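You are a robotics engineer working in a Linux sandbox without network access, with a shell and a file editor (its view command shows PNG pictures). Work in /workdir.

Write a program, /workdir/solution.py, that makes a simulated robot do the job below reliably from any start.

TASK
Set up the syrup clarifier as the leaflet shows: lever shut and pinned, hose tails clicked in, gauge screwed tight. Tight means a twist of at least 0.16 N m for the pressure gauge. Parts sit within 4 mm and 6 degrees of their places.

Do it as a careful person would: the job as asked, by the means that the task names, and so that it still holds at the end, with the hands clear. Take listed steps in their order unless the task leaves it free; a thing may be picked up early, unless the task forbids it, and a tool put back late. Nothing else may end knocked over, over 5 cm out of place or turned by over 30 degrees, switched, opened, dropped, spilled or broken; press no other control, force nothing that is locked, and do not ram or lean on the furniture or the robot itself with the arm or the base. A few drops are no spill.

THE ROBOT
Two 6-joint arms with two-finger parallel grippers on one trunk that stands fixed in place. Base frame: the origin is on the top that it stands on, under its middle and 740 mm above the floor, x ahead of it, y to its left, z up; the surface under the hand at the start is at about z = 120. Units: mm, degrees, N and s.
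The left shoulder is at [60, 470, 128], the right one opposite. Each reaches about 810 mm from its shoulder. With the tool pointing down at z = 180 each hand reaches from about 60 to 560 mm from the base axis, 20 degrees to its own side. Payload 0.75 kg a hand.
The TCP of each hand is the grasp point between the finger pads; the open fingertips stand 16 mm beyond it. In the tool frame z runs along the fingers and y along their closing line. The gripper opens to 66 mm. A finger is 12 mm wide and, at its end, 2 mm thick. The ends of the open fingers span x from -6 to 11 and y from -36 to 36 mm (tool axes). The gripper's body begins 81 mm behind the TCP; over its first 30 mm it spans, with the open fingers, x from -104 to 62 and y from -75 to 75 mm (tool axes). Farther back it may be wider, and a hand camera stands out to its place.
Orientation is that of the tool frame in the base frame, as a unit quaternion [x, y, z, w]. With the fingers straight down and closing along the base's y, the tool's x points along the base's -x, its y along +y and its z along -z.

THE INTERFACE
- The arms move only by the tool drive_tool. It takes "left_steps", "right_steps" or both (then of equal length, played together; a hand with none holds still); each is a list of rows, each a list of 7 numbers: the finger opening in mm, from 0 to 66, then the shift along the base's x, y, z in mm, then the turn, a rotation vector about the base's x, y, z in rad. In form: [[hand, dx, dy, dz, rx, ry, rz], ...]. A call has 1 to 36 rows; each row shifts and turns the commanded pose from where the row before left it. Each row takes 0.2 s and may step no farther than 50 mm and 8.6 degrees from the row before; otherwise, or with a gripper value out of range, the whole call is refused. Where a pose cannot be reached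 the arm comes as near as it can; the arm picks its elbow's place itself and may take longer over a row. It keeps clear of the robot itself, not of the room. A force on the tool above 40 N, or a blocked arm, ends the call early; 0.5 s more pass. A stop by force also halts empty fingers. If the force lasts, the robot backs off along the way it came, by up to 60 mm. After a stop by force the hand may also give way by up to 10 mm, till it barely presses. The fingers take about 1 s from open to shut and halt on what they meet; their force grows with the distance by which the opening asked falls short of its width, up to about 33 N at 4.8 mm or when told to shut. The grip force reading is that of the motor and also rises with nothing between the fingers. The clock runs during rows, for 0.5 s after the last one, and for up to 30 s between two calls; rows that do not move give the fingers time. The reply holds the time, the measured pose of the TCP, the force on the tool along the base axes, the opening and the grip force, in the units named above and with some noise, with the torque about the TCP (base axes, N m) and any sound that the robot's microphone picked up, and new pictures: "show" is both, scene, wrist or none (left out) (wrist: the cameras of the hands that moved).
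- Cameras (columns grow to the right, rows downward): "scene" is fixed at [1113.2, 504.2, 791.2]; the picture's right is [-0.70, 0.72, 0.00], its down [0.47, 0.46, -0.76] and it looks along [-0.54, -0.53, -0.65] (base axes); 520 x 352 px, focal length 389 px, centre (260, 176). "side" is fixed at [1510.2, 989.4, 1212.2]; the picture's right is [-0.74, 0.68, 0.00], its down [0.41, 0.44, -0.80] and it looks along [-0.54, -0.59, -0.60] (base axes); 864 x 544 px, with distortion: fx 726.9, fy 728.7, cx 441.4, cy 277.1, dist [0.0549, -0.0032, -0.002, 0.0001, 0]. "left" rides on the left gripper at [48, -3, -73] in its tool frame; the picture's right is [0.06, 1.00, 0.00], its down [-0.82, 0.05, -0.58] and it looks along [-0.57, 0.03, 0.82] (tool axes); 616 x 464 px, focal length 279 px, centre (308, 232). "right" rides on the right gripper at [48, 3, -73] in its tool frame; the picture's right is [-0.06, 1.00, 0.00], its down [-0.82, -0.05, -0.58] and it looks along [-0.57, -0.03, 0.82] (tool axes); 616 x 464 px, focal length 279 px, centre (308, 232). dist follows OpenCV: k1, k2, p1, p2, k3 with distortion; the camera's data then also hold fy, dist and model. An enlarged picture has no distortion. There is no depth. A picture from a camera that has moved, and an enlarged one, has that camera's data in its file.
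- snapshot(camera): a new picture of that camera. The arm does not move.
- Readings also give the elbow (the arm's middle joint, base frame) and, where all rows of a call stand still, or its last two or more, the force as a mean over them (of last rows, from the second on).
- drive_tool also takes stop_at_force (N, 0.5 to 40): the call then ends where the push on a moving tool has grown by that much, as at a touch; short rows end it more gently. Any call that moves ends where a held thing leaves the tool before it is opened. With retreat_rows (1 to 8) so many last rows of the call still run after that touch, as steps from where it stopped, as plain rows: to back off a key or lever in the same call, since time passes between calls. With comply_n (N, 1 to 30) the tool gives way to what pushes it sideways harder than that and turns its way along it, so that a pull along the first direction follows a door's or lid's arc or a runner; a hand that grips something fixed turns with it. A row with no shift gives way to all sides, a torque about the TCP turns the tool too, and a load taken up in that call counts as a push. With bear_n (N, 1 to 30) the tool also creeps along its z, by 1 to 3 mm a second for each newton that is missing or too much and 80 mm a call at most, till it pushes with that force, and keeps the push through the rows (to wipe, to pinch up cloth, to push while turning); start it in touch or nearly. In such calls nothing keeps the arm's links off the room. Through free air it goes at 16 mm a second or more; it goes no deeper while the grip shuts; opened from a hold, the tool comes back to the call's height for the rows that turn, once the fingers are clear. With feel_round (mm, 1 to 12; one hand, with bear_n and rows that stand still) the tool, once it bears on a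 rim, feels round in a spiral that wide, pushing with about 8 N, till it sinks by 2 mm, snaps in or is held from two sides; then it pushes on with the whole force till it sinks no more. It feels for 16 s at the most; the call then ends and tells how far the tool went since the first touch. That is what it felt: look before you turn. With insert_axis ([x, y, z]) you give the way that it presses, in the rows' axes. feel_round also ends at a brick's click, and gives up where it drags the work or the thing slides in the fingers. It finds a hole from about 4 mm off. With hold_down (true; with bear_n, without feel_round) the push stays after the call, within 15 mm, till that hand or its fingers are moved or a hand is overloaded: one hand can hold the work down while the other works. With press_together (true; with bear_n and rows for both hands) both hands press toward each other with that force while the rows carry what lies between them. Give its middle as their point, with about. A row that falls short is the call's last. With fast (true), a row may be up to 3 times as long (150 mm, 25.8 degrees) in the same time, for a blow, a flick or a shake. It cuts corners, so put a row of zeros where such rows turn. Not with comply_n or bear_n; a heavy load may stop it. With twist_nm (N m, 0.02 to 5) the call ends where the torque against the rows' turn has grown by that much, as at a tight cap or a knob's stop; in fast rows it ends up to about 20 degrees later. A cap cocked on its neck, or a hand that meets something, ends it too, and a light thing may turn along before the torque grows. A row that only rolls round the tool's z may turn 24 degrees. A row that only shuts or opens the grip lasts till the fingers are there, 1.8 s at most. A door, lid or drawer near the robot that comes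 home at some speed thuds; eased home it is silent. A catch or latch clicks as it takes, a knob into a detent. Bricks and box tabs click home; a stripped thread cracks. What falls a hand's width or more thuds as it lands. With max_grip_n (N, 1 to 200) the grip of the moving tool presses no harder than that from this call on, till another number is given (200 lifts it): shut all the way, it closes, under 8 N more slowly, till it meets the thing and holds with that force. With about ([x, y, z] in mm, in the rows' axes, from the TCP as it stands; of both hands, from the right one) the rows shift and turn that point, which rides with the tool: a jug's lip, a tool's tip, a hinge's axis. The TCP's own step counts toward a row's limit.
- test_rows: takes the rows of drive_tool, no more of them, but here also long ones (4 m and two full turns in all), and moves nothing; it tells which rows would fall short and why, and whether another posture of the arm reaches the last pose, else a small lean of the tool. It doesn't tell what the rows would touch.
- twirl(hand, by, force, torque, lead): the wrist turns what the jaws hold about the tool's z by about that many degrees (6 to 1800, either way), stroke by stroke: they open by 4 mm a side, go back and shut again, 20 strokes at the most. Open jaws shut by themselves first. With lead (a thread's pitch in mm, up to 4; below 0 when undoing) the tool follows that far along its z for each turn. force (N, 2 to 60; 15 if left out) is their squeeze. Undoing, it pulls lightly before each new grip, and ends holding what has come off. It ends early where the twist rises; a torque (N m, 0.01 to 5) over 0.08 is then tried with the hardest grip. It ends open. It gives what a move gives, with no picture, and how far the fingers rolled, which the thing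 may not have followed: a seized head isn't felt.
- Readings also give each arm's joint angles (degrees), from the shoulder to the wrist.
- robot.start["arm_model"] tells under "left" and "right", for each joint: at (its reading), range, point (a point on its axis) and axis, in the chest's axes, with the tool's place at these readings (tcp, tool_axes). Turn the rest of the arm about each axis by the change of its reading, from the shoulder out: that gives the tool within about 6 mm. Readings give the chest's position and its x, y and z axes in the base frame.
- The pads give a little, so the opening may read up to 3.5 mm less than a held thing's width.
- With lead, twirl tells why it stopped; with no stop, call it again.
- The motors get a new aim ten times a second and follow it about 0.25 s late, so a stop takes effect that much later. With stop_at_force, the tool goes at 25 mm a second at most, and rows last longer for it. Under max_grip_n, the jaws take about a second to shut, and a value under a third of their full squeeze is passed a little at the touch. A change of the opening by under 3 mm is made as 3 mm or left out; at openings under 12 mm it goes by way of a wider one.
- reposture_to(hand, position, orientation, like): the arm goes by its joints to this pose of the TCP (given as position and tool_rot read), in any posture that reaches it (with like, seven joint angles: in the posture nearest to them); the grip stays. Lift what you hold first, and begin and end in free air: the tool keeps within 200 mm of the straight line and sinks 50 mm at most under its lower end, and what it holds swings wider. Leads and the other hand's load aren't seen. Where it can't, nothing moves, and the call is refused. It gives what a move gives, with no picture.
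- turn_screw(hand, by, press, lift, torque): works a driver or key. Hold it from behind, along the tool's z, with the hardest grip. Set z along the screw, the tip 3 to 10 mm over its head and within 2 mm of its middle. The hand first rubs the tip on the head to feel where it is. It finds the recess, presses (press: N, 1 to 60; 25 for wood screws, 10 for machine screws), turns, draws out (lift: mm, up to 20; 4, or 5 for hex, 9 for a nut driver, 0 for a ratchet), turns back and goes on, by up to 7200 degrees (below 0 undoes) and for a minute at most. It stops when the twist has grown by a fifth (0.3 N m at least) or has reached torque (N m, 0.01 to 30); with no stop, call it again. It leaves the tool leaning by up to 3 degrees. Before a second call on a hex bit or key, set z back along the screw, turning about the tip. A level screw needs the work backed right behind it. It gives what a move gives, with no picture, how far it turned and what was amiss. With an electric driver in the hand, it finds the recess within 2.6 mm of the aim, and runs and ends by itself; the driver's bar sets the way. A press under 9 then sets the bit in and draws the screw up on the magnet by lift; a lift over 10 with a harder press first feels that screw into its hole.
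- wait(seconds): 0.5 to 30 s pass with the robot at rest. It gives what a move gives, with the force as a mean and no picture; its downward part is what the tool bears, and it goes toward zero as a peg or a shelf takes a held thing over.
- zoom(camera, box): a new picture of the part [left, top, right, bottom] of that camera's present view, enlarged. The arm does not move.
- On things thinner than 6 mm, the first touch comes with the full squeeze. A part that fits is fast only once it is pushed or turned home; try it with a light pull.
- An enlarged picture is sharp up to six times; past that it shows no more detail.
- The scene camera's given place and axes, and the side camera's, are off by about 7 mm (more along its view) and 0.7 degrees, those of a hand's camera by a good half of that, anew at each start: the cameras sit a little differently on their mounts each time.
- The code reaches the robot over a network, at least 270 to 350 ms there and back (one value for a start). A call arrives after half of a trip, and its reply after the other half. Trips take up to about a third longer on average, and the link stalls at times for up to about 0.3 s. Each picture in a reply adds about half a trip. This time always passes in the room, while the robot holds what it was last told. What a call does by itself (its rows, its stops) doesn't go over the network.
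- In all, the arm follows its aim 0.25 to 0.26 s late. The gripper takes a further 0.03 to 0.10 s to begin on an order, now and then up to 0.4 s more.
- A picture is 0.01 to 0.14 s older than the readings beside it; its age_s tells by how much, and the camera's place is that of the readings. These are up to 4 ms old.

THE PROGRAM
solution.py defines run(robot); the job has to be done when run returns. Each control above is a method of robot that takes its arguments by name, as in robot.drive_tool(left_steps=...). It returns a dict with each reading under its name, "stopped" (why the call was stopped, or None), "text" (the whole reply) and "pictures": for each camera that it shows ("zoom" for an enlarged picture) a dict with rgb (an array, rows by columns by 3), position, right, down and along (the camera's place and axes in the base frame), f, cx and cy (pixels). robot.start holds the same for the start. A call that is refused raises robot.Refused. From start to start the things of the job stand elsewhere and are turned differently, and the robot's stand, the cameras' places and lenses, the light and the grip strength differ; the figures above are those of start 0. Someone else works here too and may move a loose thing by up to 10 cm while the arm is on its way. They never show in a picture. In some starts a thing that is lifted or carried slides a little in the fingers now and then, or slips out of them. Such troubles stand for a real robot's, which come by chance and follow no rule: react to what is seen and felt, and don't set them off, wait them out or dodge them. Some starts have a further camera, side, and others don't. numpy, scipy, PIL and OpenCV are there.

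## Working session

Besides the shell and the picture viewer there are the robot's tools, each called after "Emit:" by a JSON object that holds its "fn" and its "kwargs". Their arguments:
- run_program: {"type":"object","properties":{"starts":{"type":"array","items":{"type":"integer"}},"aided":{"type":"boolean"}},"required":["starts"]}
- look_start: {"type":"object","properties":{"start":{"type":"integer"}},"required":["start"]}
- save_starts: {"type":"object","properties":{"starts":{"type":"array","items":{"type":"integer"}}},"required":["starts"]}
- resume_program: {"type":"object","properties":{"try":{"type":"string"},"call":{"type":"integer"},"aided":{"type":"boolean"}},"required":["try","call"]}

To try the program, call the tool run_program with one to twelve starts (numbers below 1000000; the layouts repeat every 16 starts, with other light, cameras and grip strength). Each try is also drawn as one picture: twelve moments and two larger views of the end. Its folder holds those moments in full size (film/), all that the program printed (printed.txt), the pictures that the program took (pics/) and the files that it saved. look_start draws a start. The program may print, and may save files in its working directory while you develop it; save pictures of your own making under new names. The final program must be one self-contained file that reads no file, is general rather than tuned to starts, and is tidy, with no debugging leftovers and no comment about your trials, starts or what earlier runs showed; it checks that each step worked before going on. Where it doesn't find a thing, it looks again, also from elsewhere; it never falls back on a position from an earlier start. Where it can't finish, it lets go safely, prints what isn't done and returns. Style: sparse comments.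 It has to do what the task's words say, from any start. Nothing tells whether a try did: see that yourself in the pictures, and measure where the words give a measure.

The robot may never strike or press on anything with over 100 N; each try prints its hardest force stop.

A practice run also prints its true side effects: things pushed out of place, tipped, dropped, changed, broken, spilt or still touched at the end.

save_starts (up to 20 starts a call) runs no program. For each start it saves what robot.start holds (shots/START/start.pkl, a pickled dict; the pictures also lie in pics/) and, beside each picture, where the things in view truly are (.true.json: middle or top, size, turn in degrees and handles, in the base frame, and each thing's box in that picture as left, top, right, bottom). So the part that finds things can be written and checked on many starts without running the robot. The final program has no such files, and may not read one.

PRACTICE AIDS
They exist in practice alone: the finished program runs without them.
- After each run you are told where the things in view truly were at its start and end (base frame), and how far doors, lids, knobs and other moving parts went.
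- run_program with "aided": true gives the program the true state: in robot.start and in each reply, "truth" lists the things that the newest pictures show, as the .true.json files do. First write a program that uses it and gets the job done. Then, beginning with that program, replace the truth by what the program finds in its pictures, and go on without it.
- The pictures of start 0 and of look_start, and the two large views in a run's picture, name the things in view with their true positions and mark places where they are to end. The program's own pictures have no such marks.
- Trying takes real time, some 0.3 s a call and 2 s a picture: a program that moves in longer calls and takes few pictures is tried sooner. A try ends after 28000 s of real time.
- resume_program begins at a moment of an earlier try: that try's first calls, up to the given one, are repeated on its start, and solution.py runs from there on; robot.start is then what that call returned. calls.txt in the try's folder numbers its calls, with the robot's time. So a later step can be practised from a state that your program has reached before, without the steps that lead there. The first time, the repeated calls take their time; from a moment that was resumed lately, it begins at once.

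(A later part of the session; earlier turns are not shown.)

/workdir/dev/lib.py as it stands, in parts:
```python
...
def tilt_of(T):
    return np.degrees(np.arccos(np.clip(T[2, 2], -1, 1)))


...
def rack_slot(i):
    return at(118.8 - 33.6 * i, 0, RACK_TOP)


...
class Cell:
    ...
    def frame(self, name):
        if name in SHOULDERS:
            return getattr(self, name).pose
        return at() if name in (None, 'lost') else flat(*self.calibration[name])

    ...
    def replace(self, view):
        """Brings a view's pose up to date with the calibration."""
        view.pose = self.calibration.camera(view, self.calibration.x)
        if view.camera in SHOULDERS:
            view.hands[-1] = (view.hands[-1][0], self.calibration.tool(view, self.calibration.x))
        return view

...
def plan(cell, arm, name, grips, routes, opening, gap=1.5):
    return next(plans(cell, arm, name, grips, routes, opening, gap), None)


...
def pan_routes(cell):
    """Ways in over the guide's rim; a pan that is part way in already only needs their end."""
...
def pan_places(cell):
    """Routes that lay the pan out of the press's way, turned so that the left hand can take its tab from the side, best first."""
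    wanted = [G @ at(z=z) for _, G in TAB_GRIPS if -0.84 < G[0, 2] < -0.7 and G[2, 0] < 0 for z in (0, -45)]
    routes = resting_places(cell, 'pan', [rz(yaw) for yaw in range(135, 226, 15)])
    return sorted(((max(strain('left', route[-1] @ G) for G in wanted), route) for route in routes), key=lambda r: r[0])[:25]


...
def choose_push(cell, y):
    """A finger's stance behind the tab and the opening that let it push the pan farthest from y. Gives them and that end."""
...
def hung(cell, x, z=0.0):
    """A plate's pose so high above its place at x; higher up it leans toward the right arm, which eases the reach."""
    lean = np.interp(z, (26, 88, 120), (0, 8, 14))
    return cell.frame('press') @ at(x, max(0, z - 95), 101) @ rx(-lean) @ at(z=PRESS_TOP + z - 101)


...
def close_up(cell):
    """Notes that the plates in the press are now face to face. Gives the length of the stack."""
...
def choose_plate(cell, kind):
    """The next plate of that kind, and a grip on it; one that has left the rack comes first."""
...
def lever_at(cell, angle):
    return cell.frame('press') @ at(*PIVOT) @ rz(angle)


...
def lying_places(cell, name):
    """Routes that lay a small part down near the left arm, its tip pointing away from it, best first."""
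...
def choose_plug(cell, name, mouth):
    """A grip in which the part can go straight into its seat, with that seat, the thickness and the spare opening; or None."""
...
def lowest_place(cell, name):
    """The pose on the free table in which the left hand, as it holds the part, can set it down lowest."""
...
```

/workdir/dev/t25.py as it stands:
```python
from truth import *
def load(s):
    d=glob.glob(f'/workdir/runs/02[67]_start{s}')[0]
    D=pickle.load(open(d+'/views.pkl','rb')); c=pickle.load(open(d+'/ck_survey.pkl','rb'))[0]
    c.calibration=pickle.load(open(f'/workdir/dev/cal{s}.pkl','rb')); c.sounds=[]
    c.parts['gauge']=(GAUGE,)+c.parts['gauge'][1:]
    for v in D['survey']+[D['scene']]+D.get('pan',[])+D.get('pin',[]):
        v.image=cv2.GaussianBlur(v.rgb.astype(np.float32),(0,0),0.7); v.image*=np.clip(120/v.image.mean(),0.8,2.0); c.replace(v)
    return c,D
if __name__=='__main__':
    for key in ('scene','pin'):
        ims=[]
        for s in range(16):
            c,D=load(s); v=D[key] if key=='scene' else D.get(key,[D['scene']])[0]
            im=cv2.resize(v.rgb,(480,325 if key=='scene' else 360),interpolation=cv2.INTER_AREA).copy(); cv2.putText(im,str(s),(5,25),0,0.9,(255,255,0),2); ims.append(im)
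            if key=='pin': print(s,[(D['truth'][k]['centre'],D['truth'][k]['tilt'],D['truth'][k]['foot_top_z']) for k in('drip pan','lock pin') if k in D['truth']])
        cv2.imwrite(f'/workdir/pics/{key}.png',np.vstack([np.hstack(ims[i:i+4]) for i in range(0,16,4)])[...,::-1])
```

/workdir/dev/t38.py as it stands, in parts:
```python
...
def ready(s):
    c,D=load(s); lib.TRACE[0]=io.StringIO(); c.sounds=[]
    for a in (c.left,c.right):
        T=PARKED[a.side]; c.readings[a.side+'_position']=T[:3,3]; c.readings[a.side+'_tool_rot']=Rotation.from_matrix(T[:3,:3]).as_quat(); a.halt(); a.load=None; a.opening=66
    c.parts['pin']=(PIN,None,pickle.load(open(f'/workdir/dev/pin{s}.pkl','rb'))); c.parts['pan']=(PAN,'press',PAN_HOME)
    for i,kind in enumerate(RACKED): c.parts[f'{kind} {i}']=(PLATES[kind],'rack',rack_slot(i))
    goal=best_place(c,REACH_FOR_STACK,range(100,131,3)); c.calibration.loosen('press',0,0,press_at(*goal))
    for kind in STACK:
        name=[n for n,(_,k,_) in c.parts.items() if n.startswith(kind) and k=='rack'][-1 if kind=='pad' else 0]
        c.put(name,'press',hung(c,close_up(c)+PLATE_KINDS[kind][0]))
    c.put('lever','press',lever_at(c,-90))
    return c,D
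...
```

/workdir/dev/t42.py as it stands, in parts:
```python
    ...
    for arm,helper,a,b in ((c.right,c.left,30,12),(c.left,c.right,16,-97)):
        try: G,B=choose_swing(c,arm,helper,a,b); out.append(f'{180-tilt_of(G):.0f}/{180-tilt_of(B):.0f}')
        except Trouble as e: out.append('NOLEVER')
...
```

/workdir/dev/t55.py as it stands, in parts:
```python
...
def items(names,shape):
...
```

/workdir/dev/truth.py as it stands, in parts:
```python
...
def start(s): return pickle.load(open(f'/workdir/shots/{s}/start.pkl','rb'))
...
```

```bash
cd /workdir/dev; (timeout 560 python3 t42.py 0 1 2 3 4 5 6 7 > /tmp/a.txt 2>&1 &); timeout 560 python3 t42.py 8 9 10 11 12 13 14 15 > /tmp/b.txt 2>&1; sleep 5; cat /tmp/a.txt /tmp/b.txt
```

```text
Traceback (most recent call last):
  File "/workdir/dev/t42.py", line 11, in <module>
    lib.TRACE[0]=io.StringIO(); f=choose_plug(c,name,mouth)
                                  ~~~~~~~~~~~^^^^^^^^^^^^^^
  File "/workdir/dev/lib.py", line 1995, in choose_plug
    found = plan(cell, cell.left, name, grips, seat_routes(cell, name, mouth), thick + spare, 0.5)
                                               ~~~~~~~~~~~^^^^^^^^^^^^^^^^^^^
  File "/workdir/dev/lib.py", line 1835, in seat_routes
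    S, view = cell.frame('press') @ mouth, View('left', cell.robot.start['pictures']['left'])
                                                        ^^^^^^^^^^^^^^^^
AttributeError: 'NoneType' object has no attribute 'start'
Traceback (most recent call last):
  File "/workdir/dev/t42.py", line 11, in <module>
    lib.TRACE[0]=io.StringIO(); f=choose_plug(c,name,mouth)
                                  ~~~~~~~~~~~^^^^^^^^^^^^^^
  File "/workdir/dev/lib.py", line 1995, in choose_plug
    found = plan(cell, cell.left, name, grips, seat_routes(cell, name, mouth), thick + spare, 0.5)
                                               ~~~~~~~~~~~^^^^^^^^^^^^^^^^^^^
  File "/workdir/dev/lib.py", line 1835, in seat_routes
    S, view = cell.frame('press') @ mouth, View('left', cell.robot.start['pictures']['left'])
                                                        ^^^^^^^^^^^^^^^^
AttributeError: 'NoneType' object has no attribute 'start'
```

```bash
cd /workdir/dev; python3 - <<'E'
s=open('t38.py').read()
s=s.replace("c.sounds=[]\n","c.sounds=[]\n    class R: pass\n    R.start=start(s); R.n=0; c.robot=R\n    for k,(sh,cc,T) in c.parts.items(): c.parts[k]=({'press':PRESS,'rack':RACK,'tray':TRAY,'lever':LEVER,'gauge':GAUGE,'leaflet':LEAFLET,'pin':PIN,'pan':PAN,**TAILS}.get(k) or PLATES[k.split()[0]],cc,T)\n",1)
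open('t38.py','w').write(s)
E
(timeout 560 python3 t42.py 0 1 2 3 4 5 6 7 > /tmp/a.txt 2>&1 &); timeout 560 python3 t42.py 8 9 10 11 12 13 14 15 > /tmp/b.txt 2>&1; sleep 5; cat /tmp/a.txt /tmp/b.txt
```

```text
0 | [475.  -1. 112.] | 55/30 | 35/25 | pin 0.6 60 | red 0.55 50 | blue 0.38 50 | gauge 1.07 60 | sweep 40 0.0
1 | [421.  11. 112.] | 55/30 | 15/20 | pin 0.61 50 | red 0.31 40 | blue 0.15 40 | gauge 0.58 50 | sweep 30 0.0
2 | [442.   8. 109.] | 55/25 | 25/25 | pin 0.59 50 | red 0.38 50 | blue 0.15 40 | gauge 0.74 60 | sweep 30 0.0
3 | [496. -43. 121.] | 45/40 | 35/25 | pin 0.6 60 | red 1.11 60 | blue 0.83 60 | MOVE [436. -37.  73.] | 17/17 [array([138.,  42., 110.]), array([-74.,   0., 120.])] | gauge 0.7 60 | sweep 10 0.0
4 | [472.  -4. 112.] | 55/25 | 35/25 | pin 0.6 50 | red 0.65 50 | blue 0.38 50 | gauge 0.87 60 | sweep 40 0.0
5 | [424.   5. 109.] | 55/25 | 25/20 | pin 0.6 50 | red 0.38 50 | blue 0.15 40 | gauge 0.67 50 | sweep 25 0.0
6 | [427.   5. 109.] | 55/25 | 25/20 | pin 0.61 50 | red 0.38 50 | blue 0.15 40 | gauge 0.7 50 | sweep 25 0.0
8 | [448.  -4. 109.] | 55/25 | 35/20 | pin 0.61 50 | red 0.34 50 | blue 0.29 40 | gauge 0.83 60 | sweep 30 0.0
9 | [487.   8. 115.] | 55/30 | 35/30 | pin 0.6 50 | red 0.66 50 | blue 0.38 50 | gauge 0.9 60 | sweep 45 0.0
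10 | [454.  -1. 109.] | 55/35 | 35/25 | pin 0.6 50 | red 0.42 50 | blue 0.3 40 | gauge 0.85 60 | sweep 30 0.0
11 | [481.  14. 112.] | 55/30 | 35/30 | pin 0.6 60 | red 0.52 50 | blue 0.38 50 | gauge 0.9 60 | sweep 45 0.0
12 | [496.   2. 115.] | 55/25 | 35/30 | pin 0.6 60 | red 0.87 50 | blue 0.35 50 | gauge 1.11 60 | sweep 45 0.0
13 | [496.  56. 130.] | 55/15 | 15/45 | pin 0.61 50 | red 0.38 50 | blue 0.38 50 | gauge 0.74 60 | sweep 55 0.8
14 | [409.   5. 109.] | 45/25 | 15/20 | pin 0.6 50 | red 0.27 40 | blue 0.15 40 | gauge 0.51 50 | sweep 25 0.0
15 | [445.  -7. 106.] | 55/35 | 35/20 | pin 0.6 60 | red 0.43 50 | blue 0.23 40 | gauge 0.8 60 | sweep 30 0.0
```

```bash
cd /workdir/dev; cat > t59.py <<'E'
from t38 import *
for s in map(int,sys.argv[1:]):
    c,D=ready(s); c.parts['tray']=(TRAY,'tray',at()); c.shapes={}; t=time.time()
    for i,kind in enumerate(RACKED): c.parts[f'{kind} {i}']=(PLATES[kind],'rack',rack_slot(i))
    c.put('lever','press',lever_at(c,30)); out=[]
    c.put('pin',None,lying_places(c,'pin')[0][1][-1]) if s in (0,1,2,10,13,15) else None
    c.put('pan','lost')
    pl=pan_places(c); c.put('pan',None,pl[0][1][-1])
    routes=pan_routes(c); lib.TRACE[0]=io.StringIO(); f=plan(c,c.left,'pan',TAB_GRIPS,lambda G:routes,12)
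    out.append(lib.TRACE[0].getvalue().split('plan pan')[-1][:30] if f else 'NOPAN')
    if f:
        y=(inv(c.frame('press')@PAN_HOME)@f[1][-1])[1,3]; c.put('pan','press',f[1][-1]); G,o,e=choose_push(c,y); out.append(f'push {y:.0f} {o} {e}')
        c.parts['pan']=(PAN,'left',inv(f[0])); c.left.load='pan'
        try: Y=lowest_place(c,'pan'); out.append(f'low {tilt_of(Y):.0f}')
        except Trouble as e: out.append(str(e))
        c.left.load=None
    c.parts['pan']=(PAN,'press',PAN_HOME)
    for kind in STACK:
        lib.TRACE[0]=io.StringIO()
        try: name,G=choose_plate(c,kind); out.append(f'{180-tilt_of(G):.0f}')
        except Trouble: out.append('NO'); break
        c.put(name,'press',hung(c,close_up(c)+PLATE_KINDS[kind][0]))
    f=choose_plug(c,'red',at(*SOCKETS['red'],142))
    if f:
        c.parts['red']=(TAILS['red'],'left',inv(f[0])); c.left.load='red'
        try: Y=lowest_place(c,'red'); out.append(f'low {tilt_of(Y):.0f}')
        except Trouble as e: out.append(str(e))
    print(s,*out,f'{time.time()-t:.0f}s',sep=' | ',flush=True)
E
(timeout 560 python3 t59.py 0 1 2 3 4 5 6 7 > /tmp/a.txt 2>&1 &); timeout 560 python3 t59.py 8 9 10 11 12 13 14 15 > /tmp/b.txt 2>&1; sleep 8; cat /tmp/a.txt /tmp/b.txt
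```

```text
0 |  0.94 tilts 50.0 50.0 grip [   | push -55 66 0.0 | low 0 | 38 | 45 | 40 | 35 | 42 | 52 | 48 | 38 | low 90 | 4s
1 |  0.27 tilts 45.0 45.0 grip [   | push -55 0 0.0 | low 5 | 32 | 40 | 35 | 30 | 38 | 48 | 42 | 40 | low 80 | 4s
2 |  0.39 tilts 55.0 55.0 grip [   | push -55 66 0.0 | low 5 | 35 | 42 | 40 | 35 | 42 | 40 | 48 | 38 | low 90 | 4s
3 |  0.89 tilts 50.0 50.0 grip [   | push -55 66 0.0 | low 0 | 30 | 38 | 32 | 25 | 32 | 40 | 35 | 35 | low 90 | 4s
4 |  0.61 tilts 60.0 60.0 grip [   | push -55 66 0.0 | low 0 | 38 | 40 | 40 | 35 | 42 | 40 | 45 | 40 | low 90 | 4s
5 |  0.34 tilts 50.0 50.0 grip [   | push -55 0 0.0 | low 0 | 32 | 40 | 35 | 30 | 40 | 48 | 45 | 38 | low 90 | 3s
6 |  0.29 tilts 50.0 50.0 grip [   | push -55 66 0.0 | low 0 | 32 | 40 | 38 | 32 | 40 | 48 | 45 | 38 | low 90 | 3s
7 |  0.79 tilts 55.0 55.0 grip [   | push -55 66 0.0 | low 5 | 38 | 45 | 40 | 35 | 42 | 50 | 45 | 38 | low 90 | 3s
8 |  0.46 tilts 60.0 60.0 grip [   | push -55 66 0.0 | low 0 | 32 | 40 | 38 | 32 | 40 | 40 | 45 | 40 | low 90 | 3s
9 |  0.57 tilts 60.0 60.0 grip [   | push -55 66 0.0 | low 0 | 40 | 48 | 42 | 38 | 45 | 55 | 50 | 38 | low 90 | 3s
10 |  0.54 tilts 60.0 60.0 grip [   | push -55 66 0.0 | low 0 | 35 | 40 | 40 | 32 | 42 | 38 | 48 | 38 | low 90 | 4s
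11 |  0.64 tilts 60.0 60.0 grip [   | push -55 66 0.0 | low 0 | 42 | 50 | 45 | 40 | 48 | 60 | 52 | 50 | low 90 | 4s
12 |  0.82 tilts 60.0 60.0 grip [   | push -55 66 0.0 | low 0 | 40 | 48 | 42 | 38 | 45 | 40 | 50 | 38 | low 90 | 5s
13 |  0.05 tilts 35.0 35.0 grip [   | push -45 0 0.0 | low 5 | 48 | 52 | 48 | 42 | 50 | 55 | 50 | 52 | low 90 | 4s
14 |  0.27 tilts 45.0 45.0 grip [   | push -55 66 0.0 | low 5 | 30 | 38 | 35 | 30 | 38 | 38 | 42 | 38 | low 80 | 3s
15 |  0.72 tilts 60.0 60.0 grip [   | push -55 66 0.0 | low 0 | 32 | 40 | 38 | 32 | 40 | 40 | 40 | 38 | low 90 | 4s
```

```bash
cd /workdir/dev; timeout 560 python3 t52.py a 51 54 2>&1 | cut -c1-150 | head -70
```

```text
== 51 pin
586 H tip [-2.5  0.3  8.7] tip-tool [-11.1   3.4 -38. ] tilt 0.4 l 0.5 0.93 r 0.65 0.97 part 0.78 4.2s
591 H tip [-0.3  1.7  6.8] tip-tool [-12.2   6.8 -35.1] tilt 5.1 l 0.51 0.92 r 0.65 0.95 part 0.64 4.1s
596 H tip [-0.5  0.7  2.3] tip-tool [-12.4   3.1 -36.1] tilt 2.9 l 0.5 0.9 r 0.64 0.95 part 0.7 3.1s
602 H tip [ 0.7 -3.   1.1] tip-tool [-11.6   3.1 -36.7] tilt 1.3 l 0.48 0.88 r 0.66 0.95 part 0.73 4.3s
608 H tip [0.5 1.5 3.2] tip-tool [-11.3   2.9 -36.7] tilt 1.7 l 0.48 0.92 r 0.66 0.92 part 0.61 4.3s
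614 H tip [-1.2 -2.8  0.5] tip-tool [-11.3   3.3 -36.6] tilt 0.9 l 0.49 0.89 r 0.65 0.94 part 0.75 3.3s
631 FREE tip [ -1.    1.4 -23.3] tip-tool [-40.3  13.  -69.3] tilt 0.5 l 0.53 0.93 r 0.56 0.92 part 0.61 3.9s
== 51 blue
745 H tip [-0.7 -1.2  7.3] tip-tool [ -4.9  -3.4 -32.3] tilt 0.5 l 0.73 0.91 r 0.52 0.76 part 0.61 3.7s
751 H tip [2.3 0.5 3.9] tip-tool [ -4.8  -3.8 -32.3] tilt 0.7 l 0.71 0.88 r 0.5 0.72 part 0.81 3.5s
757 H tip [-0.3  1.   0.8] tip-tool [ -4.6  -2.9 -32.3] tilt 0.7 l 0.68 0.88 r 0.52 0.69 part 0.72 3.5s
761 H tip [1.2 1.  2.1] tip-tool [ -4.8  -2.5 -32.2] tilt 2.2 l 0.71 0.87 r 0.49 0.68 part 0.73 3.4s
777 FREE tip [  0.    0.  -11.4] tip-tool [-23.7 -23.9 -65.4] tilt 0.2 l 0.71 0.87 r 0.51 0.62 part 0.83 4.0s
== 51 gauge
794 H tip [-5.2 -1.2  6.4] tip-tool [ -6.2  -5.  -55.1] tilt 0.9 l 1.0 0.97 r 0.66 0.71 part 0.67 3.7s
800 H tip [-3.2 -1.3  5.1] tip-tool [ -8.8  -6.5 -56.2] tilt 4.4 l 0.96 0.96 r 0.66 0.69 part 0.59 3.7s
806 H tip [-0.1  0.1 -2.8] tip-tool [ -7.4  -3.4 -58.2] tilt 2.5 l 0.79 0.82 r 0.66 0.68 part 0.7 3.7s
812 H tip [ 0.4 -1.9  3.1] tip-tool [ -6.5  -5.1 -58.2] tilt 2.0 l 0.85 0.87 r 0.64 0.74 part 0.68 3.6s
818 H tip [-0.2  0.4  0.2] tip-tool [ -6.7  -3.1 -58.7] tilt 1.7 l 0.82 0.84 r 0.64 0.72 part 0.71 3.7s
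830 FREE tip [-0.2 -0.4 -4.7] tip-tool [-34.9 -20.7 -83.3] tilt 0.6 l 0.53 0.65 r 0.55 0.71 part 0.68 5.1s
== 54 pin
571 H tip [ 0.1  0.8 11.5] tip-tool [ -7.4   0.1 -41.8] tilt 0.1 l 0.68 1.0 r 0.63 0.95 part 0.73 4.9s
577 H tip [-1.2  1.   5.3] tip-tool [ -7.    1.6 -42.4] tilt 1.2 l 0.69 0.95 r 0.61 0.97 part 0.74 4.6s
583 H tip [-0.4 -0.1  3.4] tip-tool [ -7.3   0.  -41.4] tilt 0.4 l 0.69 0.9 r 0.6 0.97 part 0.66 4.1s
589 H tip [-0.2  0.6  9.3] tip-tool [ -7.6   0.4 -41.2] tilt 0.9 l 0.67 0.95 r 0.57 0.9 part 0.67 3.9s
595 H tip [ 1.4 -1.   2.8] tip-tool [ -7.   -0.5 -41.5] tilt 0.9 l 0.67 0.94 r 0.61 0.94 part 0.67 3.8s
601 H tip [ 0.8 -0.1  2. ] tip-tool [ -7.    0.4 -42.6] tilt 0.7 l 0.67 0.94 r 0.61 0.95 part 0.76 4.7s
605 H tip [-0.1 -0.5  2.7] tip-tool [ -7.2   0.1 -42.3] tilt 0.3 l 0.67 0.93 r 0.62 0.95 part 0.7 4.0s
611 H tip [1.1 0.8 8. ] tip-tool [ -6.8  -0.2 -41.9] tilt 1.1 l 0.69 0.97 r 0.6 0.91 part 0.62 3.4s
617 H tip [0.  0.9 2.5] tip-tool [ -6.9   0.  -41.8] tilt 1.1 l 0.67 0.86 r 0.62 0.96 part 0.69 4.2s
623 H tip [0.2 0.4 0.8] tip-tool [ -7.1   0.1 -41.9] tilt 0.7 l 0.68 0.91 r 0.6 0.95 part 0.69 3.5s
641 FREE tip [ -0.7  -0.6 -24.2] tip-tool [-45.9   2.5 -75.2] tilt 0.6 l 0.66 0.94 r 0.51 0.93 part 0.79 4.0s
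== 54 red
656 H tip [1.6 3.5 9.5] tip-tool [ -7.9   0.9 -29.8] tilt 0.2 l 0.68 0.82 r 0.62 0.88 part 0.62 3.6s
662 H tip [0.7 1.8 4.9] tip-tool [ -8.1   1.1 -29. ] tilt 0.9 l 0.66 0.74 r 0.66 0.86 part 0.79 3.6s
668 H tip [1.6 1.6 2.6] tip-tool [ -7.8   1.1 -29. ] tilt 0.6 l 0.7 0.69 r 0.65 0.92 part 0.71 3.6s
674 H tip [-0.5  2.2  1.3] tip-tool [ -8.1   1.9 -29.2] tilt 1.3 l 0.64 0.74 r 0.64 0.83 part 0.78 3.9s
680 H tip [0.2 1.1 0.9] tip-tool [ -8.    2.1 -29.9] tilt 0.2 l 0.7 0.72 r 0.66 0.87 part 0.64 4.4s
686 H tip [2.2 0.6 3.8] tip-tool [ -7.4  -0.1 -29. ] tilt 1.0 l 0.62 0.72 r 0.66 0.9 part 0.71 4.7s
702 FREE tip [  0.2   0.  -11.2] tip-tool [-43.   -5.1 -61.6] tilt 0.2 l 0.67 0.53 r 0.67 0.69 part 0.64 4.4s
== 54 blue
721 H tip [ 0.9  2.9 10.5] tip-tool [ -4.8   1.4 -31.2] tilt 0.9 l 0.73 0.87 r 0.68 0.85 part 0.69 4.5s
727 H tip [ 0.9 -0.1  5.2] tip-tool [ -4.7   1.9 -30.8] tilt 0.5 l 0.73 0.85 r 0.67 0.88 part 0.59 4.8s
733 H tip [1.1 0.8 2.2] tip-tool [ -4.6   1.8 -30.8] tilt 0.8 l 0.69 0.84 r 0.64 0.76 part 0.54 4.0s
739 H tip [1.8 3.  6.1] tip-tool [ -4.3   1.5 -30.5] tilt 1.1 l 0.7 0.87 r 0.66 0.81 part 0.53 3.8s
745 H tip [0.9 2.2 6.2] tip-tool [ -4.5   1.8 -30.5] tilt 0.4 l 0.72 0.86 r 0.69 0.79 part 0.61 4.0s
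751 H tip [-0.3  1.  -0.4] tip-tool [ -5.    0.9 -31.2] tilt 1.5 l 0.67 0.78 r 0.68 0.82 part 0.59 4.7s
757 H tip [ 0.2 -1.5  4.4] tip-tool [ -3.8   1.3 -31.1] tilt 0.8 l 0.75 0.85 r 0.69 0.82 part 0.7 4.2s
763 H tip [ 1.5 -0.2  2.1] tip-tool [ -3.6   1.5 -29.9] tilt 0.4 l 0.72 0.86 r 0.67 0.81 part 0.55 4.1s
769 H tip [1.4 0.2 0.3] tip-tool [ -3.9   1.6 -30.9] tilt 0.4 l 0.74 0.84 r 0.67 0.85 part 0.54 4.7s
774 H tip [1.7 2.4 6.1] tip-tool [ -3.9   1.1 -30.9] tilt 0.6 l 0.75 0.88 r 0.68 0.87 part 0.58 4.8s
780 H tip [0.3 0.7 3.9] tip-tool [ -3.6   1.4 -31. ] tilt 0.5 l 0.72 0.88 r 0.68 0.82 part 0.54 5.6s
786 H tip [ 1.8 -0.2  1.8] tip-tool [ -4.2   0.9 -31.1] tilt 0.5 l 0.75 0.85 r 0.7 0.81 part 0.52 4.0s
792 H tip [1.1 0.4 3.3] tip-tool [ -3.7   1.3 -30.7] tilt 1.1 l 0.74 0.88 r 0.66 0.85 part 0.6 4.3s
798 H tip [2.  0.2 2.6] tip-tool [ -3.    1.4 -30.2] tilt 1.9 l 0.74 0.85 r 0.68 0.84 part 0.51 4.2s
840 H tip [-0.7  0.  10.5] tip-tool [ -6.7   3.4 -31.6] tilt 0.9 l 0.78 0.9 r 0.61 0.81 part 0.77 3.7s
846 H tip [-2.3 -0.5  1.3] tip-tool [ -7.2   2.5 -30.9] tilt 0.4 l 0.78 0.85 r 0.6 0.64 part 0.8 3.7s
852 H tip [0.6 0.8 2.3] tip-tool [ -7.1   2.9 -31. ] tilt 0.6 l 0.8 0.86 r 0.6 0.73 part 0.8 4.1s
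856 H tip [ 0.5 -0.1  1.6] tip-tool [ -6.7   2.5 -30.9] tilt 0.5 l 0.8 0.85 r 0.61 0.69 part 0.82 4.0s
863 H tip [-1.3 -0.1  6.7] tip-tool [ -7.3   2.5 -30.8] tilt 1.2 l 0.78 0.85 r 0.63 0.77 part 0.56 4.6s
869 H tip [-1.   0.5  2.7] tip-tool [ -6.7   2.8 -30.9] tilt 0.4 l 0.79 0.84 r 0.6 0.7 part 0.82 3.7s
875 H tip [-0.5  1.3  2.5] tip-tool [ -7.1   3.2 -31.1] tilt 1.1 l 0.78 0.85 r 0.61 0.68 part 0.74 3.6s
881 H tip [-2.8 -0.2 -0.3] tip-tool [ -6.1   2.5 -33.2] tilt 1.4 l 0.78 0.8 r 0.61 0.72 part 0.71 3.5s
887 H tip [-2.  -0.6  2.7] tip-tool [ -7.2   2.6 -33.1] tilt 0.2 l 0.78 0.88 r 0.63 0.68 part 0.62 3.2s
893 H tip [-0.7  0.4 -1.4] tip-tool [ -6.4   3.1 -33.3] tilt 0.6 l 0.81 0.83 r 0.6 0.67 part 0.76 3.2s
908 FREE tip [ -0.1  -0.  -11.3] tip-tool [-48.9   9.1 -66.7] tilt 0.4 l 0.8 0.75 r 0.59 0.74 part 0.82 3.8s
== 54 gauge
926 H tip [-0.1 -1.5 11.7] tip-tool [ -8.1  -2.9 -51.7] tilt 1.0 l 0.68 0.98 r 0.64 0.62 part 0.72 3.5s
932 H tip [-0.4 -1.4  5.2] tip-tool [ -9.4  -2.8 -50.1] tilt 2.3 l 0.63 0.68 r 0.64 0.68 part 0.72 3.4s
```

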